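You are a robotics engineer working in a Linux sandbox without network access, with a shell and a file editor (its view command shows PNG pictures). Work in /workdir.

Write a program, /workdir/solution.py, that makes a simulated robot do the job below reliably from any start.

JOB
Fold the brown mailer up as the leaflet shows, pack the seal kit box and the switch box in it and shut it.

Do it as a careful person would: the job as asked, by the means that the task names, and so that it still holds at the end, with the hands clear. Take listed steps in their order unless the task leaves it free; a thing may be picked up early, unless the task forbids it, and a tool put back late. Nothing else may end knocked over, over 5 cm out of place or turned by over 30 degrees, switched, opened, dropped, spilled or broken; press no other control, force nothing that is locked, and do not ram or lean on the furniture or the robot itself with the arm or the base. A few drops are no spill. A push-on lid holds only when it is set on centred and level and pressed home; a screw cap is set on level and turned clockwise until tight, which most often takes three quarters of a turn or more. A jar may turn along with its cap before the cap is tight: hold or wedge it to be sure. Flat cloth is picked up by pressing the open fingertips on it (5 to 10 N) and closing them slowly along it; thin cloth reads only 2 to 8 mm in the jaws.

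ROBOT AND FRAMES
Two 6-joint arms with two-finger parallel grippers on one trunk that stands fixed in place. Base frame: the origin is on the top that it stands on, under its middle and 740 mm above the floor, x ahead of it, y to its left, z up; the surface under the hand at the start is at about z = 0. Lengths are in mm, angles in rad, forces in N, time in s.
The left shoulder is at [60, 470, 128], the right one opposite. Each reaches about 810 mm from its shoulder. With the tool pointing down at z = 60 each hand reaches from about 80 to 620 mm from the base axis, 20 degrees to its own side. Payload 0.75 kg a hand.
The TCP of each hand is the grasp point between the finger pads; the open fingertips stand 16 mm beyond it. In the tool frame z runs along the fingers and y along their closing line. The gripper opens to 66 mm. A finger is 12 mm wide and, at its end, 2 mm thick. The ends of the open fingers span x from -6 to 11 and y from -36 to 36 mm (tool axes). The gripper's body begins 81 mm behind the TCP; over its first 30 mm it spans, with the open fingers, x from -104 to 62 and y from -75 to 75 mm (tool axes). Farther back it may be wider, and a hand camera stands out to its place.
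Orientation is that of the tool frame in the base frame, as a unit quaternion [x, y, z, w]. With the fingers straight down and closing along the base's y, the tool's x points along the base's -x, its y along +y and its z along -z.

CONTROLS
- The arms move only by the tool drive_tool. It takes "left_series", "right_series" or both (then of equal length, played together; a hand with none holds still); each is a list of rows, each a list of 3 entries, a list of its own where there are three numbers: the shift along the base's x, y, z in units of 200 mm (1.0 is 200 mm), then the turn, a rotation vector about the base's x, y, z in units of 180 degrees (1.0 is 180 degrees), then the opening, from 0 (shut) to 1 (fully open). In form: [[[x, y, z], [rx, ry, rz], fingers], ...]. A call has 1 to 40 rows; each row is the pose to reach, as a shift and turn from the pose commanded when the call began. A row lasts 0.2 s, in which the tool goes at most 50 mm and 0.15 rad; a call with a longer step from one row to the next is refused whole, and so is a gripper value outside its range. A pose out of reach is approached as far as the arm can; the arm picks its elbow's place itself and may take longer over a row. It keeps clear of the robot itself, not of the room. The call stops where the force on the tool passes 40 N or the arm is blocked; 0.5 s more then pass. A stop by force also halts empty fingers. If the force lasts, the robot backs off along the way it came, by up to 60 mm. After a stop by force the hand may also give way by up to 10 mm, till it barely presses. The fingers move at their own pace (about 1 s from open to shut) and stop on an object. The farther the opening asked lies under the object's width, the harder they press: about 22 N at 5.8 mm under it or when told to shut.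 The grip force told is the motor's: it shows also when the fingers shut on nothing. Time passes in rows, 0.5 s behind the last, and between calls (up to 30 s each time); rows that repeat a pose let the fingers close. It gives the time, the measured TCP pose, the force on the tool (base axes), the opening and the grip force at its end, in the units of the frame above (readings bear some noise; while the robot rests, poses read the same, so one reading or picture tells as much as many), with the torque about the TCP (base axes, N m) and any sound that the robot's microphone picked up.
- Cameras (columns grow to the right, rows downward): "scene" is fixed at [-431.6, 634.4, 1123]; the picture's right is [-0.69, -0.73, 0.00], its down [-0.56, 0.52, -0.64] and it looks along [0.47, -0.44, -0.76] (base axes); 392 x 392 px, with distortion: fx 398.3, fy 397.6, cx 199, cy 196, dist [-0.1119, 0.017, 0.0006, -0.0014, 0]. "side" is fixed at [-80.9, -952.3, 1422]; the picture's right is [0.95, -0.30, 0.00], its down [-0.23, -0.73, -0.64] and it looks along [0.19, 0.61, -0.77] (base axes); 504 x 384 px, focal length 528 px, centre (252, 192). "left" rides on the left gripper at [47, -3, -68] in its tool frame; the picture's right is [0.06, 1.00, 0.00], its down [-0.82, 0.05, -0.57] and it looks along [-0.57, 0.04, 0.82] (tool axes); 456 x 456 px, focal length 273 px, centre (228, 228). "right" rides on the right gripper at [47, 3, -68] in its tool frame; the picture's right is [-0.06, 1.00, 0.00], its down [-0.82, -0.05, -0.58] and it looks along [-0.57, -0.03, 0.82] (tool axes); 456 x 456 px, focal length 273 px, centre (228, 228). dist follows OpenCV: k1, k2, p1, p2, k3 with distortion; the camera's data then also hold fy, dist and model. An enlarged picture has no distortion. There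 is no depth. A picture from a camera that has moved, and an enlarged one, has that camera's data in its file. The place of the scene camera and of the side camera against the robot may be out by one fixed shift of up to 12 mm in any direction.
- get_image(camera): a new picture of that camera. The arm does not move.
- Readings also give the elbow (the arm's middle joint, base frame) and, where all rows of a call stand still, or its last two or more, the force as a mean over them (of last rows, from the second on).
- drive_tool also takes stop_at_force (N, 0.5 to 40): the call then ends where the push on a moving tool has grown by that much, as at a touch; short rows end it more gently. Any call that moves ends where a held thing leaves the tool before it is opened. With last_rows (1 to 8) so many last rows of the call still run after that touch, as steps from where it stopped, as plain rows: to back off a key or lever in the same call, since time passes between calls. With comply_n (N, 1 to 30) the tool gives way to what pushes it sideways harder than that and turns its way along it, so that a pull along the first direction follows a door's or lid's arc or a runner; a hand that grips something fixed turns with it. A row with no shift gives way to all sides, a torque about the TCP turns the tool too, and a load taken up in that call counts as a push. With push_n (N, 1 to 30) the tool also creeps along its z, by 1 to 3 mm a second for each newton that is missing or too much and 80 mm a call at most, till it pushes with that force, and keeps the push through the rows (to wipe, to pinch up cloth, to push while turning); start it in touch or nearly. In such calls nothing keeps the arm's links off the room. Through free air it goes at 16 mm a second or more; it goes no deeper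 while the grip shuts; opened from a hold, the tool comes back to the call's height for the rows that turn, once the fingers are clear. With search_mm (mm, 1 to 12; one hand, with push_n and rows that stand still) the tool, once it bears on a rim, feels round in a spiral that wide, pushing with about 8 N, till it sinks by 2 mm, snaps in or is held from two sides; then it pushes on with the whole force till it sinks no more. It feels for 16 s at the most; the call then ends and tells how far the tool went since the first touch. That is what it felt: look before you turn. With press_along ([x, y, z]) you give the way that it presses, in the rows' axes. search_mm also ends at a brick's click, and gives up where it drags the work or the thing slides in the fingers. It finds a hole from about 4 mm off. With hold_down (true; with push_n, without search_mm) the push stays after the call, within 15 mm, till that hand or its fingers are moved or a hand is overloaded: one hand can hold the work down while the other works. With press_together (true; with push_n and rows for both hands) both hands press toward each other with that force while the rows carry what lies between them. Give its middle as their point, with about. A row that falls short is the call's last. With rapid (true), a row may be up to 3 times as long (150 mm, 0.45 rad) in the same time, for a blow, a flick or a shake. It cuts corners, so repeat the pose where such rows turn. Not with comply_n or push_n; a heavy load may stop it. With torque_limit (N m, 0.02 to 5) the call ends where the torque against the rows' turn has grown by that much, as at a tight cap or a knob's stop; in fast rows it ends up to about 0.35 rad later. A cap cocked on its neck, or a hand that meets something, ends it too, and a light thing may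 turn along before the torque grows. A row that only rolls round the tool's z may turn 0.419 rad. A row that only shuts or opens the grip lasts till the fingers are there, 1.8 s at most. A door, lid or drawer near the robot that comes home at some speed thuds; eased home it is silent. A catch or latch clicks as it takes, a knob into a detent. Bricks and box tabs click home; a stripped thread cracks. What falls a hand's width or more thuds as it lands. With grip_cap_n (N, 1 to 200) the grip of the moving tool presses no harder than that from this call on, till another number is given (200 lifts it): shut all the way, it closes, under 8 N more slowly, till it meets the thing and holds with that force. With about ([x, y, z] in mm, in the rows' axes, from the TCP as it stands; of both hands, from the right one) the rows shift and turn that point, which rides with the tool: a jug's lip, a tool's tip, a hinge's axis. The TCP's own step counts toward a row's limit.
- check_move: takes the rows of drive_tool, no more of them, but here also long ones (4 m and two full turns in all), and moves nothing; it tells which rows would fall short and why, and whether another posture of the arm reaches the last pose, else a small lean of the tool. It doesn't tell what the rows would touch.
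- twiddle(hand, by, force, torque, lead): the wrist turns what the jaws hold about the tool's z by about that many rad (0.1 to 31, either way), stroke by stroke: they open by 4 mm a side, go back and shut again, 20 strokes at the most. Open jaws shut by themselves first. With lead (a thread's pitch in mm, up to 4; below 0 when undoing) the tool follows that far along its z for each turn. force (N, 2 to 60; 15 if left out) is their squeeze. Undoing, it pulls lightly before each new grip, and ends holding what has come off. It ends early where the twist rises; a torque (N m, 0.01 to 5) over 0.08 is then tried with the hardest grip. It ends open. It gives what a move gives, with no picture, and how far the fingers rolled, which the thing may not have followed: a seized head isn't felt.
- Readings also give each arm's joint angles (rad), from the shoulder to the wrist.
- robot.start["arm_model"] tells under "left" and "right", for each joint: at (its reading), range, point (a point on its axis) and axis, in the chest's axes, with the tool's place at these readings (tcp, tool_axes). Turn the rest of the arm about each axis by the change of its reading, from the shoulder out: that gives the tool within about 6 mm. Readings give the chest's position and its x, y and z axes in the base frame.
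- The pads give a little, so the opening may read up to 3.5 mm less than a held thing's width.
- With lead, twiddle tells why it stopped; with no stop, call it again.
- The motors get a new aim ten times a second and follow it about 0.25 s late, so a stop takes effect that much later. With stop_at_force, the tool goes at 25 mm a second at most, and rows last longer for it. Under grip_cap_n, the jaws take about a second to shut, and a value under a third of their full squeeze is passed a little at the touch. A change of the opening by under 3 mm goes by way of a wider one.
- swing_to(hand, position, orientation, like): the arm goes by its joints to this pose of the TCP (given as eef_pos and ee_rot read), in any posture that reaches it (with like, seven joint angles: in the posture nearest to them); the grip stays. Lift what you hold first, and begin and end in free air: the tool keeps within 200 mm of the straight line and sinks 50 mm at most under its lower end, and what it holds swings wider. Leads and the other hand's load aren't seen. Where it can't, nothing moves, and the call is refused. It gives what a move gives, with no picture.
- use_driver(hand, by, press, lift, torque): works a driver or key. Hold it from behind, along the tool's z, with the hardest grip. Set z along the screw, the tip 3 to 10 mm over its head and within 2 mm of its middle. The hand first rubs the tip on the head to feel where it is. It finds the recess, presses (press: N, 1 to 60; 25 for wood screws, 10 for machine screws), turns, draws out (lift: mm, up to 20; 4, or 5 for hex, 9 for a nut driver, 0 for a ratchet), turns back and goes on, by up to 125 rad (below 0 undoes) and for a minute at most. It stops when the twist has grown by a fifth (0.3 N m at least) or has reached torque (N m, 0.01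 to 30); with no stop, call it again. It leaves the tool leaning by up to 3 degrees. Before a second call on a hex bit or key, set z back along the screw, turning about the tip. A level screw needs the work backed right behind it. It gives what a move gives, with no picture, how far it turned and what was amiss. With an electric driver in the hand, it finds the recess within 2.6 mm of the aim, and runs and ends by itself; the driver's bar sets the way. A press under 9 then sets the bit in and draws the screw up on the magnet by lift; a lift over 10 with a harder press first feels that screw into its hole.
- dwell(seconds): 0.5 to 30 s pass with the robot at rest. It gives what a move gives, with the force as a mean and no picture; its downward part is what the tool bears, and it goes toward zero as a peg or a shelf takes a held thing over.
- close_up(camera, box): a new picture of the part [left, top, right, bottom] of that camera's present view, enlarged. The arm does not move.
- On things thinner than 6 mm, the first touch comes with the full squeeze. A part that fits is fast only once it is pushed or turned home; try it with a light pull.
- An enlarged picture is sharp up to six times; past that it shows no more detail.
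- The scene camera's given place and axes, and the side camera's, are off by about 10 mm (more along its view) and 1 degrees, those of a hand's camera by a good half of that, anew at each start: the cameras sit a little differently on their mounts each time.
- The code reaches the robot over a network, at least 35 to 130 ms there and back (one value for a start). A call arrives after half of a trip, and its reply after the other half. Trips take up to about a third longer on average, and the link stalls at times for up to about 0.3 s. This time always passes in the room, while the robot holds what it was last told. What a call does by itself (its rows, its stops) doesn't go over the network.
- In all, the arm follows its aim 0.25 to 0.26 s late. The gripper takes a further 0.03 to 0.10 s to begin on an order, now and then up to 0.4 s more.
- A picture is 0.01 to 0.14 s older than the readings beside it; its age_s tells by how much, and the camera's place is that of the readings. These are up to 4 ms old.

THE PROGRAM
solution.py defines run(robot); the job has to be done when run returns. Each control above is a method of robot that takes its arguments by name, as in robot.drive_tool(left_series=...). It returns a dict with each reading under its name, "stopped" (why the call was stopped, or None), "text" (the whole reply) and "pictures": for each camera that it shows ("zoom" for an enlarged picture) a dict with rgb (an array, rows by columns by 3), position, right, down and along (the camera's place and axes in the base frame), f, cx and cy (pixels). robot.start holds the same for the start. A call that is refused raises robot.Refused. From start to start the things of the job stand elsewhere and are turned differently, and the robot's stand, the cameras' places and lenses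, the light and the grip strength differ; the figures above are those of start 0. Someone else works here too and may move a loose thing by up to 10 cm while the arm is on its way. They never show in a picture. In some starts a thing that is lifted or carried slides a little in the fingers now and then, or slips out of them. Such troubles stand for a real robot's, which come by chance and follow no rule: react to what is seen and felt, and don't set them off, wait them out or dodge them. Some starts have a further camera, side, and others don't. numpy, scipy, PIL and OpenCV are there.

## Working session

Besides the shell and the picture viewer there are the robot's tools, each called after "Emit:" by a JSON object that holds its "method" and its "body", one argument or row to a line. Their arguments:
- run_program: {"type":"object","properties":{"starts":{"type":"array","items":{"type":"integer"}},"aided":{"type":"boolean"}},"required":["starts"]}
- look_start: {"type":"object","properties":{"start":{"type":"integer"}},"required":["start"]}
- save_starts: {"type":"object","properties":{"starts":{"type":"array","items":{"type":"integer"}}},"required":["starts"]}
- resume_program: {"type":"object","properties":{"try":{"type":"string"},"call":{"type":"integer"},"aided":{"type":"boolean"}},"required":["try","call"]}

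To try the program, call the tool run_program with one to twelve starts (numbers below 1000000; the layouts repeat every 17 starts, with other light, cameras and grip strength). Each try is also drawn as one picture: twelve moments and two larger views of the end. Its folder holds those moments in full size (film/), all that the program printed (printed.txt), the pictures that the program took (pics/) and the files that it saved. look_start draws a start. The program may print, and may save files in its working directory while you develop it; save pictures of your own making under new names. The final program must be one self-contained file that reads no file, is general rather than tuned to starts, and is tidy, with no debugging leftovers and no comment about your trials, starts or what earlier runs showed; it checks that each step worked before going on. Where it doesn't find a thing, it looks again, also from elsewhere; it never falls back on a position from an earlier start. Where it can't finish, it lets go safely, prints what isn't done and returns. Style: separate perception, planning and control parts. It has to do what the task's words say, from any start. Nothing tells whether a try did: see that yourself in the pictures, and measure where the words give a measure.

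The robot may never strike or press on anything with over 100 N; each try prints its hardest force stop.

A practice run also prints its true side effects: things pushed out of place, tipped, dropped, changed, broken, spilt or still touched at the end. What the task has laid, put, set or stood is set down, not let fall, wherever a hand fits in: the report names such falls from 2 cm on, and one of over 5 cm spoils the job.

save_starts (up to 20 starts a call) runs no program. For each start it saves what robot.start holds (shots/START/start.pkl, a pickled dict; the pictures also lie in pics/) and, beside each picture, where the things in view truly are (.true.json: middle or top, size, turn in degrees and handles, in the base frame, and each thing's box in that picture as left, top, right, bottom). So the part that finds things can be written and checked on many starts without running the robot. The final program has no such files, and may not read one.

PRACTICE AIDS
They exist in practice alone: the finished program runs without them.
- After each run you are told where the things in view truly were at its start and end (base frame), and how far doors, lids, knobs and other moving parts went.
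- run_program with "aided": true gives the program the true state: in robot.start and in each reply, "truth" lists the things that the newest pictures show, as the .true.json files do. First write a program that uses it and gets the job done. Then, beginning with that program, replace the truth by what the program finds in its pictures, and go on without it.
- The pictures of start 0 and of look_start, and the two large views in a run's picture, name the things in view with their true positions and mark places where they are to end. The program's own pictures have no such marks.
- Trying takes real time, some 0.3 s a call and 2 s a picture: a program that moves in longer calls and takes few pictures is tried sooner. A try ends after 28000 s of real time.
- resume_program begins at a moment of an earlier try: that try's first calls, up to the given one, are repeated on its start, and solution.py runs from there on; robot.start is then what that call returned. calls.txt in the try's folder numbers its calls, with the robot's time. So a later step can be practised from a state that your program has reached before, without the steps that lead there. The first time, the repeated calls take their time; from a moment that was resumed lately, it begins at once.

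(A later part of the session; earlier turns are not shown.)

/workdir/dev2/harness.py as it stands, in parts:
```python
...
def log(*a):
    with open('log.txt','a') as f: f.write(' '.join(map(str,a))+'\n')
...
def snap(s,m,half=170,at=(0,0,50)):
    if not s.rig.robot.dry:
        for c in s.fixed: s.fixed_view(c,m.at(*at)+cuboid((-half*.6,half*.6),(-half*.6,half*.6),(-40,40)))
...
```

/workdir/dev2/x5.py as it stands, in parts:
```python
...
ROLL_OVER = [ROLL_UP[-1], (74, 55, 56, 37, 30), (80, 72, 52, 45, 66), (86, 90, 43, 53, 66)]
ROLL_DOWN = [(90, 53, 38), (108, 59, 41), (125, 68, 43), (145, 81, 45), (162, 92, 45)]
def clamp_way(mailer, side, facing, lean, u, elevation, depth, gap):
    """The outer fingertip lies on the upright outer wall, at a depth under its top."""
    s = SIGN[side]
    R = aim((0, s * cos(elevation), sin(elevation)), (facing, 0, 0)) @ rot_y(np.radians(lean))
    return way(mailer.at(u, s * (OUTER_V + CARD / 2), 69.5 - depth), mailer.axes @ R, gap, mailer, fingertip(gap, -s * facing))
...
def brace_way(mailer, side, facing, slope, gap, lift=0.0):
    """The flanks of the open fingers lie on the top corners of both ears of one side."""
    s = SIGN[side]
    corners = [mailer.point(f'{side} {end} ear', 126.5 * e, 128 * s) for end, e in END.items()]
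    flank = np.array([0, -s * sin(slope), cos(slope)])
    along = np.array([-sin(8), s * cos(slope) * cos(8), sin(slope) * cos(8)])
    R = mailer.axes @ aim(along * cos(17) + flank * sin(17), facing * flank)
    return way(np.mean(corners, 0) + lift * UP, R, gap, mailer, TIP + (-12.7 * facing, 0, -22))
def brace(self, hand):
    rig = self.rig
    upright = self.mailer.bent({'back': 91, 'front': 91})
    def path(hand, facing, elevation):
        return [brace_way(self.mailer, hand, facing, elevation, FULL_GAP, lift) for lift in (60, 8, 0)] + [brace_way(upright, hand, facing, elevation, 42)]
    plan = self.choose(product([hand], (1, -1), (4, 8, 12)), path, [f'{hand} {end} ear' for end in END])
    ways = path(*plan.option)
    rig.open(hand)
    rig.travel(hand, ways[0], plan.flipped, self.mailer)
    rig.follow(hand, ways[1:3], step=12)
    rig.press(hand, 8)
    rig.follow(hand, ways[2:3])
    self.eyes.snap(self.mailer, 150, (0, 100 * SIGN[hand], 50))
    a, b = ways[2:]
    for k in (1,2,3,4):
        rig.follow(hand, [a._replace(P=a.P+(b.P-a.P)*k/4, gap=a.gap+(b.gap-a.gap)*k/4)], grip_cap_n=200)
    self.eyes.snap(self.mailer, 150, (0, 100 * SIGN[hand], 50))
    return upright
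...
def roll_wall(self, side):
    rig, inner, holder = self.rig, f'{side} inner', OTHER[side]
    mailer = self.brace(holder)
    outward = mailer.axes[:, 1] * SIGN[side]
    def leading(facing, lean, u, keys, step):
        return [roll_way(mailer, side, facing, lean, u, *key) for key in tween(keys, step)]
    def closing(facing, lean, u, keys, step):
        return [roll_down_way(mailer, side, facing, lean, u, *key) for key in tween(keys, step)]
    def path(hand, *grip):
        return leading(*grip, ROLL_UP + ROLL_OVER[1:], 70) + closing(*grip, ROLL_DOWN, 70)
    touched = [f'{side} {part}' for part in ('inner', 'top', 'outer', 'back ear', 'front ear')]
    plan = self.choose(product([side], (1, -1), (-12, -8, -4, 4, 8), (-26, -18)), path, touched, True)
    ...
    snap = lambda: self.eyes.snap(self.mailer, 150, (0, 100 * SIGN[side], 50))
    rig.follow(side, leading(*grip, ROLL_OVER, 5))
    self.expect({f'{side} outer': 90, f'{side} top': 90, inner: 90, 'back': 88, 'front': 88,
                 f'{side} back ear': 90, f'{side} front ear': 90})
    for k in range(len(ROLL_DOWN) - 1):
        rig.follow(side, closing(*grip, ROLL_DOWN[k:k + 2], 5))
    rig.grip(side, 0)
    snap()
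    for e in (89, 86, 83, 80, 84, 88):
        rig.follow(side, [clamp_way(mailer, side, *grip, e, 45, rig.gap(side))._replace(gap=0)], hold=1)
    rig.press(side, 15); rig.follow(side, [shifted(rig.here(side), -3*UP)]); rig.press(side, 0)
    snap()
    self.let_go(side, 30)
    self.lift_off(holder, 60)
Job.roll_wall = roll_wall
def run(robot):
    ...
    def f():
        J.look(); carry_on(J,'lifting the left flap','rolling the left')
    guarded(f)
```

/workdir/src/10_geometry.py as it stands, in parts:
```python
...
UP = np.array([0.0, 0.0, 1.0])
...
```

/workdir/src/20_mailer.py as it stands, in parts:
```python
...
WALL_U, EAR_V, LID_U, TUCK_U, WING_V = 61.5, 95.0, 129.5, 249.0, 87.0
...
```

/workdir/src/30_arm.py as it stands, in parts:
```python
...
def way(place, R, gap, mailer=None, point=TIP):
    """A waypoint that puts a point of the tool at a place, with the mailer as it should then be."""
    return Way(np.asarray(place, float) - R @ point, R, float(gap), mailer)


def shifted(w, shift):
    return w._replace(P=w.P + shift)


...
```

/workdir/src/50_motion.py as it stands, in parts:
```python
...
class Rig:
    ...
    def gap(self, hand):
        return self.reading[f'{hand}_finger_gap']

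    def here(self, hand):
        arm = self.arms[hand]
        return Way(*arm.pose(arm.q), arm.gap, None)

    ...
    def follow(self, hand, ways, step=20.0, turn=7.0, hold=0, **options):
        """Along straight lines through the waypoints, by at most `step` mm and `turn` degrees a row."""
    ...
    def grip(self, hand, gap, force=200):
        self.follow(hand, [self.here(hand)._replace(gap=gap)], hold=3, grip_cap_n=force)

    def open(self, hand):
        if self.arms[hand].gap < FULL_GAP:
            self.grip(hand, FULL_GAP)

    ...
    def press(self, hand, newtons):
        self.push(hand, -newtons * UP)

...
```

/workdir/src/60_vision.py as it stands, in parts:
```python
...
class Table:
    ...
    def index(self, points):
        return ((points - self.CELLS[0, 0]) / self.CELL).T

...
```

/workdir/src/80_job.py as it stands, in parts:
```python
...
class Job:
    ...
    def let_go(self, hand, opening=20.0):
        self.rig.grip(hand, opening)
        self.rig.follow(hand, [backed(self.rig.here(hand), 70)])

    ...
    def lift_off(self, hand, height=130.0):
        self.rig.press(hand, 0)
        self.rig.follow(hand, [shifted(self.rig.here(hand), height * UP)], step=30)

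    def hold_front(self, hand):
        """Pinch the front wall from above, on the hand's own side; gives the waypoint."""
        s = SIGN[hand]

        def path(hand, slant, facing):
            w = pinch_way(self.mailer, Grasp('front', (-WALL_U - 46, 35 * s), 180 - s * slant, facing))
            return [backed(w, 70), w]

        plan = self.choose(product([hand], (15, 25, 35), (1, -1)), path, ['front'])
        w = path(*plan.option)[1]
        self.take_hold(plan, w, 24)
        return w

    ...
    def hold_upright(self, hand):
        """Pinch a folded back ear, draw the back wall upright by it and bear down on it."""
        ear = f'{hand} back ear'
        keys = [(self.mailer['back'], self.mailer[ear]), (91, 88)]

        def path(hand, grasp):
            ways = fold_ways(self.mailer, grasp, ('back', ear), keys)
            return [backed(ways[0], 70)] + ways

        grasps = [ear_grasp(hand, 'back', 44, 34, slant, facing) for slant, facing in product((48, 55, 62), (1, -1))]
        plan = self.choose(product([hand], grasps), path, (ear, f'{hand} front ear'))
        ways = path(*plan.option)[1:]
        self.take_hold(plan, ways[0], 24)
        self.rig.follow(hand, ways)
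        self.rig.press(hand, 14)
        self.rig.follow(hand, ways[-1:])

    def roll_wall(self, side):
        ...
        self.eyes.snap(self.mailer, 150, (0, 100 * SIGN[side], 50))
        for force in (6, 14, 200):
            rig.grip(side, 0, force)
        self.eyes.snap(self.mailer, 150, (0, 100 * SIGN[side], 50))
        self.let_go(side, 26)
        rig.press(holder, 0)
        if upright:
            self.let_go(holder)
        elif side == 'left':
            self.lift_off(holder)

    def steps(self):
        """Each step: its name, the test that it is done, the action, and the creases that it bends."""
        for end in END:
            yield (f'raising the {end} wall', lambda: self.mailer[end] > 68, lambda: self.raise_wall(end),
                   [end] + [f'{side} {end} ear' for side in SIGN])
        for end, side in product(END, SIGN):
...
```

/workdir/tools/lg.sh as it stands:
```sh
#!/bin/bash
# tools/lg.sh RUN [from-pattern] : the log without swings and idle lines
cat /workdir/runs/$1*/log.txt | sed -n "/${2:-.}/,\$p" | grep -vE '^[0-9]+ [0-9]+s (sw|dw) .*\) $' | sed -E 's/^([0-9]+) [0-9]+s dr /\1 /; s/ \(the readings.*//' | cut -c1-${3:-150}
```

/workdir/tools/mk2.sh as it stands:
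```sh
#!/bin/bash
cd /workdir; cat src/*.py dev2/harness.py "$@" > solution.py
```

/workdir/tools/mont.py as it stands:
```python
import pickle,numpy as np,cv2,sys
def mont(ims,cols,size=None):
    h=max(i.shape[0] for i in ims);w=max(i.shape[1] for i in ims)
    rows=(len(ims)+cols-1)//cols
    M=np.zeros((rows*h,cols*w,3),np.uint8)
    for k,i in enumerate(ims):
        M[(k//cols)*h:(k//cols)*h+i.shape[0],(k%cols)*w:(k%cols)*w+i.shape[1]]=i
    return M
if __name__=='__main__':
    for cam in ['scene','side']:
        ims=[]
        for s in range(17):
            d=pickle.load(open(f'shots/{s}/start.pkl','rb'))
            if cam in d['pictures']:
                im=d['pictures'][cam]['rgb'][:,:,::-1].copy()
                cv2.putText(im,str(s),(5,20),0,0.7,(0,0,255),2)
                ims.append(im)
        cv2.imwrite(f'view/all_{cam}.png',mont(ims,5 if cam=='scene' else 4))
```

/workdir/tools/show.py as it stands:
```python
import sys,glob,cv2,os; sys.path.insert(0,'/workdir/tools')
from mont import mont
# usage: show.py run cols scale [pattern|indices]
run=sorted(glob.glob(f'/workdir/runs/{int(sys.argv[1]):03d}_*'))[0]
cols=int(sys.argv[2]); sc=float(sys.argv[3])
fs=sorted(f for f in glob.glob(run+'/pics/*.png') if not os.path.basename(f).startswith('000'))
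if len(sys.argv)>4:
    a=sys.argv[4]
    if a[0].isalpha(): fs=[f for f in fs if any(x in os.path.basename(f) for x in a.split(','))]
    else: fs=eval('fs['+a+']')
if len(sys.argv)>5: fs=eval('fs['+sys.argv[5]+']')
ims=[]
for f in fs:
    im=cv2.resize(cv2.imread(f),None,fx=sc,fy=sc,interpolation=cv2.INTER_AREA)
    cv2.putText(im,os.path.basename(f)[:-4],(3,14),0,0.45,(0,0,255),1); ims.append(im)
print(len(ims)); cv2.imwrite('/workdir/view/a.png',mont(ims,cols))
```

Emit:
{"method": "resume_program", "body": {
  "try": "035_start4",
  "call": 352,
  "aided": true
}}

```text
start 4: the program ran to its end; ended at 773 s after 87 calls; force stops 0; side effects: none; picture: runs/042_start4/film.png
truly, at the start (base frame, mm): brown mailer middle [162.0, 155.0, 2.0], turned -86.0 degrees; seal kit box middle [463.0, -213.0, 10.0], turned 146.0 degrees; brown mailer inside top [166.0, 155.0, 3.0], turned -86.0 degrees; switch box middle [209.0, -170.0, 11.0], turned -57.0 degrees; brown mailer lid middle [351.0, 169.0, 2.0], turned to -0.0 degrees (shut 90.0, open 0.0); brown mailer tuck flap middle [441.0, 176.0, 2.0], turned to -0.0 degrees (shut 90.0, open 0.0); brown mailer right lid wing middle [360.0, 57.0, 2.0], turned to 0.0 degrees (shut 90.0, open 0.0); mailer leaflet middle [592.0, 127.0, 133.0], turned -91.0 degrees; brown mailer left lid wing middle [343.0, 281.0, 2.0], turned to 0.0 degrees (shut 90.0, open 0.0); brown mailer back wall middle [257.0, 162.0, 2.0], turned to -0.0 degrees (shut 90.0, open 0.0); brown mailer right back ear middle [265.0, 40.0, 2.0], turned to 0.0 degrees (shut 90.0, open 0.0); brown mailer left back ear middle [247.0, 284.0, 2.0], turned to 0.0 degrees (shut 90.0, open 0.0); brown mailer right inner wall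 middle [177.0, -51.0, 2.0], turned to 0.0 degrees (shut 90.0, open 0.0); brown mailer right wall top middle [175.0, -15.0, 2.0], turned to 0.0 degrees (shut 90.0, open 0.0); brown mailer right outer wall middle [172.0, 23.0, 2.0], turned to 0.0 degrees (shut 90.0, open 0.0); brown mailer left outer wall middle [152.0, 287.0, 2.0], turned to 0.0 degrees (shut 90.0, open 0.0)
truly, at the end (base frame, mm): brown mailer middle [278.0, -6.0, 2.0], turned -91.0 degrees; seal kit box middle [463.0, -213.0, 10.0], turned 146.0 degrees; brown mailer inside top [282.0, -7.0, 3.0], turned -91.0 degrees; switch box middle [319.0, -346.0, 11.0], turned 0.0 degrees; brown mailer tuck flap middle [358.0, -8.0, 219.0], turned to -0.0 degrees (shut 90.0, open 0.0); brown mailer left lid wing middle [352.0, 105.0, 130.0], turned to 0.1 degrees (shut 90.0, open 0.0); brown mailer right lid wing middle [348.0, -120.0, 130.0], turned to 0.3 degrees (shut 90.0, open 0.0); brown mailer lid middle [350.0, -8.0, 129.0], turned to -0.2 degrees (shut 90.0, open 0.0); brown mailer left wall top middle [279.0, 89.0, 70.0], turned to 78.3 degrees (shut 90.0, open 0.0); brown mailer left inner wall middle [279.0, 85.0, 37.0], turned to 100.9 degrees (shut 90.0, open 0.0); brown mailer left outer wall middle [280.0, 92.0, 36.0], turned to 89.7 degrees (shut 90.0, open 0.0); brown mailer left front ear middle [246.0, 89.0, 34.0], turned to 89.6 degrees (shut 90.0, open 0.0); brown mailer left back ear middle [316.0, 88.0, 36.0], turned to 89.5 degrees (shut 90.0, open 0.0); brown mailer right front ear middle [240.0, -110.0, 34.0], turned to 69.7 degrees (shut 90.0, open 0.0); brown mailer right back ear middle [313.0, -110.0, 36.0], turned to 73.9 degrees (shut 90.0, open 0.0); brown mailer front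 wall middle [216.0, -5.0, 35.0], turned to 89.9 degrees (shut 90.0, open 0.0)
truly, parts that move: brown mailer lid turns from 90 (shut) to 0 (open) degrees: -0 at the start, -0.2 to -0 on the way, -0.2 at the end; brown mailer tuck flap turns from 90 (shut) to 0 (open) degrees: -0 at the start, -0 to -0 on the way, -0 at the end; brown mailer right lid wing turns from 90 (shut) to 0 (open) degrees: 0 at the start, 0 to 0.3 on the way, 0.3 at the end; brown mailer left lid wing turns from 90 (shut) to 0 (open) degrees: 0 at the start, 0 to 0.1 on the way, 0.1 at the end; brown mailer back wall turns from 90 (shut) to 0 (open) degrees: -0 at the start, -0 to 85.1 on the way, 85.1 at the end; brown mailer right back ear turns from 90 (shut) to 0 (open) degrees: 0 at the start, 0 to 80.9 on the way, 73.9 at the end; brown mailer left back ear turns from 90 (shut) to 0 (open) degrees: 0 at the start, 0 to 90 on the way, 89.5 at the end; brown mailer right inner wall turns from 90 (shut) to 0 (open) degrees: 0 at the start, 0 to 0.1 on the way, 0 at the end
```

```bash
cd /workdir && tools/lg.sh 042 'rolling' 200; python tools/show.py 42 3 1.2 zoom '-6:'
```

```text
#### rolling the left wall at call 387
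  plan ('right', -1, 4) flip 7 {'right wing': 7} 0.1s
390 r e2/0 F[0 1 2] g65.7/0 M(278,-8,-1) 
391 r e4/1 F[0 0 9] g65.5/0 M(278,-8,-1) 
394 r e4/1 F[ 0 -1 7] g59.8/0 M(278,-8,-1) ba=79
395 r e3/1 F[2 0 8] g53.6/0 M(278,-8,-1) ba=82 fr=84 rbe=80
396 r e3/1 F[ 2 -1 7] g47.5/0 M(278,-8,-1) fr=86 rbe=78
397 r e2/1 F[2 1 7] g41.9/0 M(278,-8,-1) fr=89
  plan ('left', 1, -8, -26) flip -5 {'joints': -2, 'left wing': 3, 'lid': 3, 'shoulder': 13} 0.6s
400 l e3/1 F[0 1 0] g0.0/20 M(278,-8,-1) 
404 l e0/0 F[-3 2 1] g0.0/19 M(278,-8,-1) 
405 l e12/0 F[-2 4 2] g0.0/19 M(278,-9,-1) lfe=87 lo=65 lt=12 li=6
406 l e1/0 F[-2 4 1] g0.0/20 M(278,-8,-1) lo=70
407 l e3/1 F[0 3 1] g65.7/1 M(278,-8,-1) lbe=89 lfe=89 lo=88 lt=69 li=12 rfe=80
408 l e2/0 F[-2 4 3] g56.6/3 M(278,-8,-1) lo=90 lt=90 li=17
409 l e3/0 F[-2 5 2] g50.5/2 M(278,-9,-1) lt=92 li=30
410 l e3/0 F[0 2 2] g37.8/1 M(278,-10,-1) lt=94 li=50 rfe=81
411 l e3/1 F[-3 3 0] g25.1/1 M(278,-10,-1) li=67
412 l e3/0 F[-3 9 2] g21.1/28 M(278,-10,-1) lt=86 li=78
415 l e4/0 F[ 4 -4 3] g8.5/28 M(279,-12,-1) lt=70 li=111 rbe=81 rfe=83
416 l e3/0 F[ 3 -9 1] g8.9/28 M(277,-9,-1) rbe=77 rfe=78
417 l e3/1 F[ 2 -10  2] g9.4/28 M(277,-9,-1) 
418 l e4/1 F[ 4 -10  3] g11.3/28 M(277,-7,-1) lt=64 rfe=75
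419 l e3/0 F[-4 9 5] g9.1/28 M(277,-6,-1) lt=72 li=108 rfe=72
420 l e2/0 F[-4 8 3] g8.4/28 M(277,-6,-1) lt=78 li=102
421 l e5/0 F[ 1 2 26] g8.5/27 M(277,-6,-1) 
424 l e2/0 F[ 0 0 -2] g30.3/0 M(278,-6,-1) 
425 l e0/0 F[ 0 0 -2] g30.3/0 M(278,-6,-1) 
426 r e2/1 F[-1 -2 -3] g42.4/0 M(278,-6,-1) rfe=70
427 l e4/0 F[ 1 -3 -1] g65.7/0 M(278,-6,-1) 
433 r e6/1 F[ 2 1 -2] g65.9/0 M(277,-6,-1) 
  look M(281,-1,-0) ba=86 fr=89 lbe=89 lfe=90 lo=89 lt=96 li=89 rbe=73 rfe=81 ro=2 ri=-4 | d(3.7,5.0,0.8) lt=96/78 li=89/101 rfe=81/70 ri=-4/0 share 0.83 1.2s
DONE
6
```

View /workdir/view/a.png

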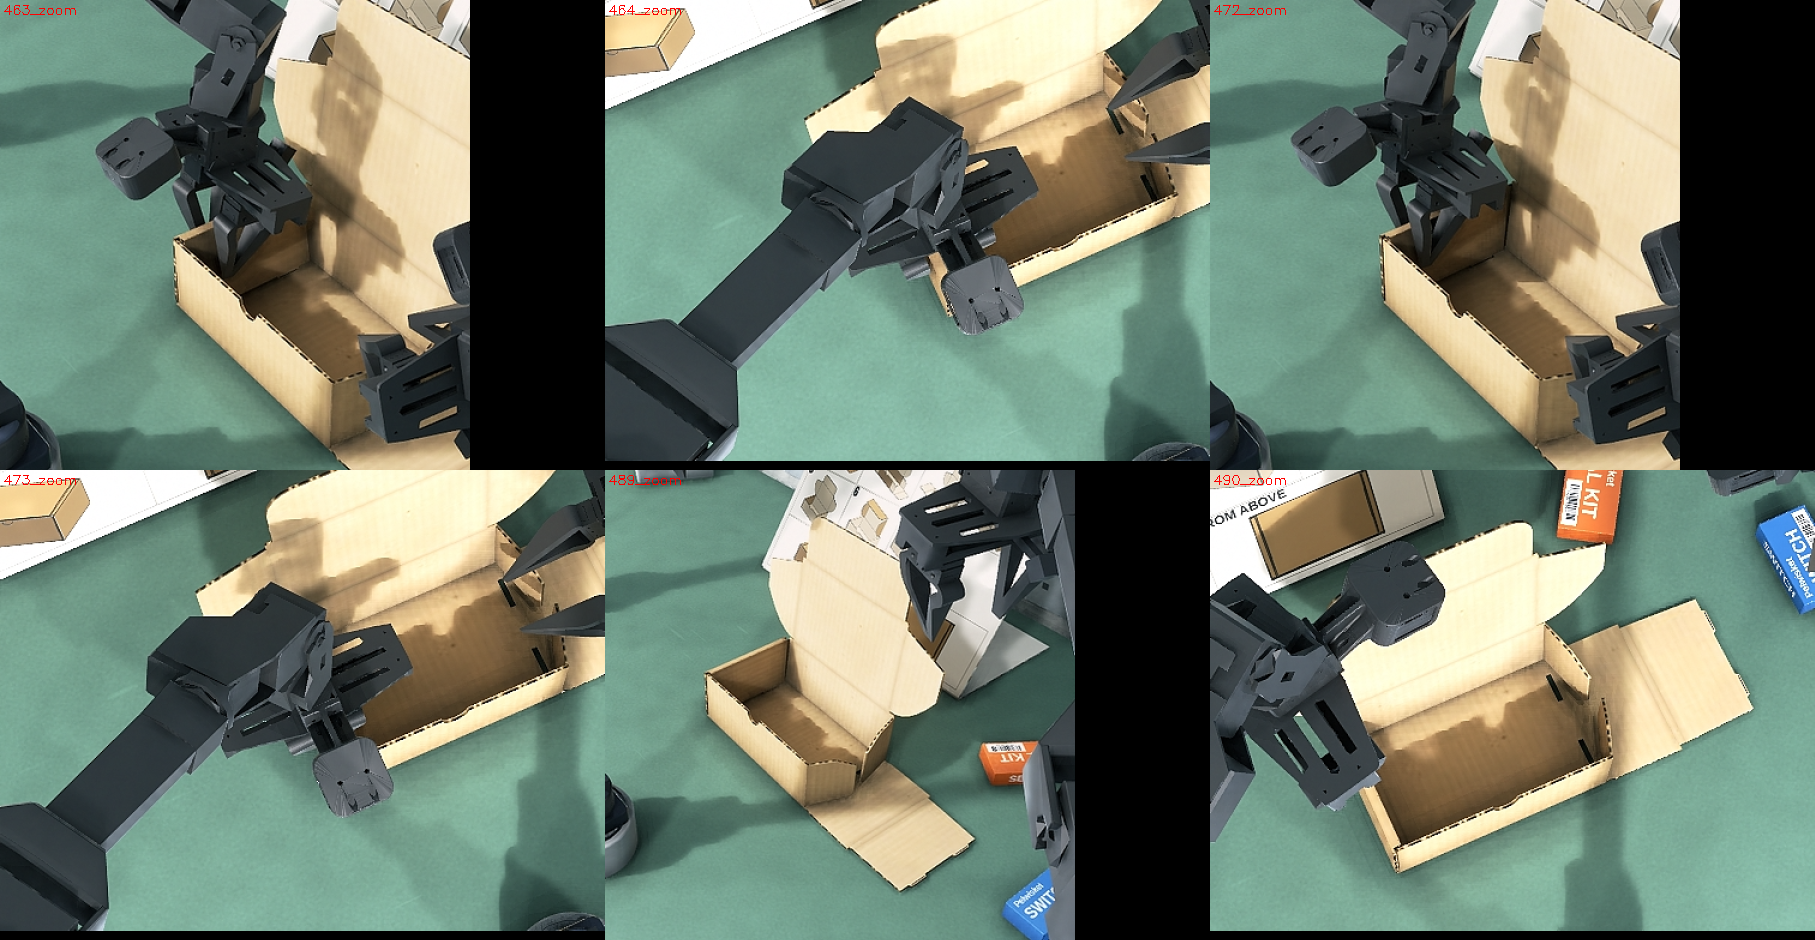

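```bash
cd /workdir && python - <<'E'
s=open('dev2/x5.py').read()
s=s.replace("(125, 68, 43), (145, 81, 45), (162, 92, 45)]","(125, 67, 43), (145, 78, 45), (162, 88, 45)]")
s=s.replace("    mailer = self.brace(holder)\n","""    if side == 'left':
        mailer = self.brace(holder)
    else:
        mailer = self.mailer
        hold = self.hold_front(holder)
        rig.press(holder, 12)
        rig.follow(holder, [hold])
""")
a=s.index("    snap()\n    for e in"); b=s.index('Job.roll_wall')
s=s[:a]+'''    for e in (85, 82, 88, 82, 88):
        rig.follow(side, [clamp_way(mailer, side, *grip, e, 45, rig.gap(side))._replace(gap=0)], hold=1)
        if rig.gap(side) < 12 and e == 88: break
    w = rig.here(side)
    rig.grip(side, 24)
    top = way((*(w.P - 2.5 * outward)[:2], 71), w.R, 0)
    rig.follow(side, [shifted(top, 12 * UP)._replace(gap=24)])
    rig.grip(side, 0)
    rig.follow(side, [shifted(top, 3 * UP)])
    for f in (8, 16, 25):
        rig.press(side, f); rig.follow(side, [top], hold=1)
    snap()
    self.lift_off(side, 40)
    if side == 'left': self.lift_off(holder, 60)
    else: rig.press(holder, 0); self.let_go(holder)
    log('heard', [l for l in rig.heard.split('\\n') if 'click' in l or 'sound' in l or 'heard' in l])
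'''+s[b:]
s=s.replace("'lifting the left flap','rolling the left'","'lifting the left flap','rolling the right'")
s=s.replace("brace_way(upright, hand, facing, elevation, 42)","brace_way(upright, hand, facing, elevation, 44)").replace("rig.press(hand, 8)","rig.press(hand, 14)")
s=s.replace("TIP + (-12.7 * facing, 0, -22)","TIP + (-14.2 * facing, 0, -27)")
open('dev2/x5.py','w').write(s)
s=open('src/80_job.py').read()
s=s.replace("(-WALL_U - 46, 35 * s)","(-WALL_U - 46, 52 * s)").replace("product([hand], (15, 25, 35), (1, -1)), path, ['front'])","product([hand], (25, 32, 40), (1, -1)), path, ['front'])")
open('src/80_job.py','w').write(s)
E
tools/mk2.sh dev2/x5.py
```

```text
(no output)
```

Emit:
{"method": "resume_program", "body": {
  "try": "035_start4",
  "call": 352,
  "aided": true
}}

```text
start 4: the program ran to its end; ended at 855 s after 126 calls; force stops 0; side effects: none; picture: runs/043_start4/film.png
truly, at the start (base frame, mm): brown mailer middle [162.0, 155.0, 2.0], turned -86.0 degrees; seal kit box middle [463.0, -213.0, 10.0], turned 146.0 degrees; brown mailer inside top [166.0, 155.0, 3.0], turned -86.0 degrees; switch box middle [209.0, -170.0, 11.0], turned -57.0 degrees; brown mailer lid middle [351.0, 169.0, 2.0], turned to -0.0 degrees (shut 90.0, open 0.0); brown mailer tuck flap middle [441.0, 176.0, 2.0], turned to -0.0 degrees (shut 90.0, open 0.0); brown mailer right lid wing middle [360.0, 57.0, 2.0], turned to 0.0 degrees (shut 90.0, open 0.0); mailer leaflet middle [592.0, 127.0, 133.0], turned -91.0 degrees; brown mailer left lid wing middle [343.0, 281.0, 2.0], turned to 0.0 degrees (shut 90.0, open 0.0); brown mailer back wall middle [257.0, 162.0, 2.0], turned to -0.0 degrees (shut 90.0, open 0.0); brown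 mailer right back ear middle [265.0, 40.0, 2.0], turned to 0.0 degrees (shut 90.0, open 0.0); brown mailer left back ear middle [247.0, 284.0, 2.0], turned to 0.0 degrees (shut 90.0, open 0.0); brown mailer right inner wall middle [177.0, -51.0, 2.0], turned to 0.0 degrees (shut 90.0, open 0.0); brown mailer right wall top middle [175.0, -15.0, 2.0], turned to 0.0 degrees (shut 90.0, open 0.0); brown mailer right outer wall middle [172.0, 23.0, 2.0], turned to 0.0 degrees (shut 90.0, open 0.0); brown mailer left outer wall middle [152.0, 287.0, 2.0], turned to 0.0 degrees (shut 90.0, open 0.0)
truly, at the end (base frame, mm): brown mailer middle [277.0, 4.0, 2.0], turned -91.0 degrees; seal kit box middle [463.0, -213.0, 10.0], turned 146.0 degrees; brown mailer inside top [281.0, 4.0, 3.0], turned -91.0 degrees; switch box middle [319.0, -346.0, 11.0], turned 0.0 degrees; brown mailer left lid wing middle [369.0, 115.0, 127.0], turned to 0.1 degrees (shut 90.0, open 0.0); brown mailer right lid wing middle [365.0, -110.0, 127.0], turned to 0.2 degrees (shut 90.0, open 0.0); brown mailer left inner wall middle [280.0, 137.0, 90.0], turned to 7.0 degrees (shut 90.0, open 0.0); brown mailer tuck flap middle [387.0, 2.0, 214.0], turned to -0.0 degrees (shut 90.0, open 0.0); brown mailer right inner wall middle [275.0, -114.0, 83.0], turned to 57.4 degrees (shut 90.0, open 0.0); brown mailer right wall top middle [274.0, -139.0, 57.0], turned to 30.6 degrees (shut 90.0, open 0.0); brown mailer left wall top middle [280.0, 148.0, 55.0], turned to 53.5 degrees (shut 90.0, open 0.0); brown mailer lid middle [367.0, 2.0, 126.0], turned to -0.2 degrees (shut 90.0, open 0.0); brown mailer left front ear middle [240.0, 102.0, 38.0], turned to 85.4 degrees (shut 90.0, open 0.0);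 brown mailer right front ear middle [236.0, -92.0, 38.0], turned to 85.9 degrees (shut 90.0, open 0.0); brown mailer left back ear middle [322.0, 104.0, 39.0], turned to 77.5 degrees (shut 90.0, open 0.0); brown mailer right back ear middle [318.0, -98.0, 39.0], turned to 77.5 degrees (shut 90.0, open 0.0)
truly, parts that move: brown mailer lid turns from 90 (shut) to 0 (open) degrees: -0 at the start, -0.3 to -0 on the way, -0.2 at the end; brown mailer tuck flap turns from 90 (shut) to 0 (open) degrees: -0 at the start, -0 to -0 on the way, -0 at the end; brown mailer right lid wing turns from 90 (shut) to 0 (open) degrees: 0 at the start, 0 to 0.3 on the way, 0.2 at the end; brown mailer left lid wing turns from 90 (shut) to 0 (open) degrees: 0 at the start, 0 to 0.1 on the way, 0.1 at the end; brown mailer back wall turns from 90 (shut) to 0 (open) degrees: -0 at the start, -0 to 88.9 on the way, 77.4 at the end; brown mailer right back ear turns from 90 (shut) to 0 (open) degrees: 0 at the start, 0 to 95.8 on the way, 77.5 at the end; brown mailer left back ear turns from 90 (shut) to 0 (open) degrees: 0 at the start, 0 to 89.9 on the way, 77.5 at the end; brown mailer right inner wall turns from 90 (shut) to 0 (open) degrees: 0 at the start, 0 to 101.2 on the way, 57.4 at the end
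```

```bash
cd /workdir && tools/lg.sh 043 'rolling' 200; python tools/show.py 43 4 1 zoom '4:'
```

```text
#### rolling the left wall at call 383
  plan ('right', -1, 4) flip 5 {'right wing': 5} 0.1s
386 r e2/0 F[2 1 2] g65.8/0 M(280,-10,-1) 
387 r e5/1 F[ 0 0 15] g65.1/0 M(280,-10,-1) 
390 r e4/2 F[ 1 0 11] g59.5/0 M(280,-10,-1) ba=80 fr=83
391 r e3/1 F[ 2 0 11] g53.8/0 M(279,-10,-1) ba=83
392 r e3/1 F[ 2 0 12] g48.2/0 M(280,-10,-1) ba=86 fr=86
393 r e3/1 F[ 2 1 11] g43.7/0 M(280,-10,-1) ba=88 fr=88
  plan ('left', 1, -8, -26) flip -3 {'joints': 1, 'left wing': 3, 'lid': 4, 'shoulder': 13} 0.7s
396 l e3/0 F[ 1 -1 2] g0.2/20 M(280,-10,-1) 
400 l e0/0 F[-3 4 1] g0.2/19 M(279,-10,-1) 
401 l e12/1 F[-3 3 1] g0.2/20 M(279,-11,-1) lfe=87 lo=63 lt=14 li=6
402 l e0/0 F[-3 4 1] g0.2/19 M(279,-11,-1) lo=69
403 l e4/1 F[-2 3 3] g65.9/1 M(279,-10,-1) lbe=89 lfe=89 lo=88 lt=67 li=12 rfe=78
404 l e2/0 F[-2 4 1] g57.4/0 M(279,-10,-1) lo=90 lt=96 li=10
405 l e0/0 F[ 2 -4 2] g51.2/2 M(279,-10,-1) lt=99 li=20 MISHAP stopped in row 5 (left hand): the held thing left the tool; the commanded pose is now the measured one NOTE ['stopped in row 5 (left hand
rolling the left wall: stopped in row 5 (left hand): the held thing left the tool; the commanded pose is now the measured one
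406 l e2/1 F[ 0 -1 -2] g65.9/0 M(280,-11,-1) lo=88 lt=97 li=15 rbe=78
407 l e10/2 F[-1 0 -2] g65.8/0 M(280,-11,-1) lbe=85 lfe=86 lo=50 lt=54 li=7
408 l e9/2 F[ 1 0 -3] g65.8/0 M(280,-11,-1) 
409 r e19/3 F[-1 0 -2] g60.4/0 M(280,-11,-1) ba=82 fr=85
410 r e19/3 F[ 2 2 -3] g60.4/0 M(280,-11,-1) 
411 r e18/3 F[ 0 -1 -3] g60.4/0 M(280,-11,-1) lbe=80
417 r e23/3 F[ 0 0 -3] g65.9/0 M(280,-11,-1) 
  look M(284,-6,0) ba=82 fr=84 lbe=86 lfe=88 lo=49 lt=90 li=90 rbe=75 rfe=83 ri=-2 | d(4.1,5.1,0.8) lbe=86/80 lt=90/54 li=90/7 rfe=83/80 share 0.76 1.2s
#### lifting the right flap at call 424
  plan ('right', -1)  4 {'shoulder': 5, 'things': 10} 0.1s
425 r e1/1 F[-2 -3 -3] g0.0/22 M(280,-11,-1) 
427 r e1/0 F[-3 -2 1] g0.0/21 M(280,-11,-1) 
  plan ('left', 25, 1)  11 {'left front ear': 11} 0.0s
429 l e1/0 F[-1 4 0] g23.9/0 M(280,-11,-1) lo=47
430 l e3/0 F[-1 4 0] g2.4/28 M(280,-11,-1) 
431 l e1/0 F[-2 3 -1] g2.4/28 M(281,-10,-1) ba=80 lbe=78 tilt10 z12
432 r e1/0 F[ 0 -4 -2] g0.0/22 M(282,-10,-1) ro=4 rt=3 ri=3 tilt10 z12
433 l e2/0 F[ 3 -4 0] g2.4/28 M(281,-9,-0) ro=8
434 l e2/0 F[ 0 -1 12] g2.4/28 M(281,-9,-0) 
435 r e1/0 F[-1 -1 -3] g0.0/22 M(281,-8,-0) ro=45 rt=9 ri=8
436 786s dw M(281,-8,-0) ro=47
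437 r e1/0 F[ 4 1 -2] g0.0/22 M(281,-8,-0) ro=21 rt=0 ri=1
438 l e2/0 F[ 1 -1 -2] g20.4/0 M(281,-8,-0) 
439 l e3/0 F[ 0 0 -3] g20.4/0 M(281,-8,-0) 
440 l e2/0 F[ 1 -4 -2] g66.1/0 M(281,-8,-0) 
444 r e2/0 F[ 2 0 -2] g66.2/0 M(281,-8,-0) 
  look M(284,-4,1) ba=79 li=-2 fr=83 lbe=87 lfe=89 lo=47 lt=90 li=91 rw=2 rbe=76 rfe=82 ro=22 | d(3.8,4.5,0.8) lbe=87/78 lt=90/54 li=91/7 share 0.72 0.9s
#### rolling the right wall at call 449
  plan ('left', 25, -1)  11 {'left front ear': 11} 0.0s
451 l e1/0 F[-1 3 1] g23.7/0 M(281,-8,-0) 
452 l e3/1 F[-2 4 1] g2.1/28 M(281,-9,-0) 
453 l e3/1 F[ 2 -6 13] g2.1/28 M(281,-9,-0) 
  plan ('right', -1, -8, -26)  4 {'shoulder': 10, 'right wing': 11, 'wrist': 13, 'front': 13} 1.0s
454 r e3/0 F[ 0 0 -1] g0.2/20 M(281,-8,-0) 
456 r e1/0 F[-3 -3 2] g0.2/20 M(280,-8,-0) 
457 r e13/0 F[-2 -5 0] g0.2/20 M(281,-7,-0) rbe=82 rfe=84 ro=67 rt=6 ri=5
458 r e1/0 F[-2 -4 0] g0.2/20 M(281,-7,-0) rbe=84 ro=73
459 r e3/1 F[-1 -4 4] g66.0/0 M(281,-7,-0) rbe=96 rfe=91 ro=89 rt=63 ri=18
460 r e1/0 F[-2 -4 2] g57.7/0 M(280,-7,-0) ba=76 rt=54 ri=58
461 r e3/0 F[-2 -3 1] g48.8/0 M(280,-7,-0) rbe=93 rt=49 ri=78
462 r e0/0 F[1 0 2] g37.7/3 M(280,-7,-0) rbe=90 rt=41 ri=101 MISHAP stopped in row 5 (right hand): the held thing left the tool; the commanded pose is now the measured one NOTE ['stopped in row 5 (rig
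rolling the right wall: stopped in row 5 (right hand): the held thing left the tool; the commanded pose is now the measured one
463 l e22/4 F[ 0 0 -2] g17.8/0 M(280,-7,-0) 
464 l e17/3 F[ 0 0 -3] g17.8/0 M(280,-6,-0) 
465 l e21/3 F[ 0 0 -3] g17.8/0 M(280,-7,-0) 
466 r e1/0 F[ 0 1 -1] g53.4/0 M(280,-7,-0) rt=43 ri=91
467 r e9/1 F[ 0 0 -2] g53.7/0 M(277,4,-1) rbe=78 rfe=86 ro=50 rt=31 ri=57
468 r e9/2 F[ 0 -1 -3] g53.7/0 M(277,4,-1) 
469 l e24/3 F[ 0 -1 -1] g65.3/0 M(277,4,-1) 
473 r e14/2 F[ 0 -1 -1] g65.9/0 M(277,4,-1) 
  look M(281,9,-0) ba=78 li=-2 fr=81 lbe=75 lfe=87 lo=47 lt=96 li=87 rbe=73 rfe=79 ro=49 rt=78 ri=5 | d(3.4,4.8,0.8) lt=96/54 li=87/7 rbe=73/78 rfe=79/86 rt=78/31 ri=5/57 share 0.72 12.8s
FAILED rolling the right wall
11
```

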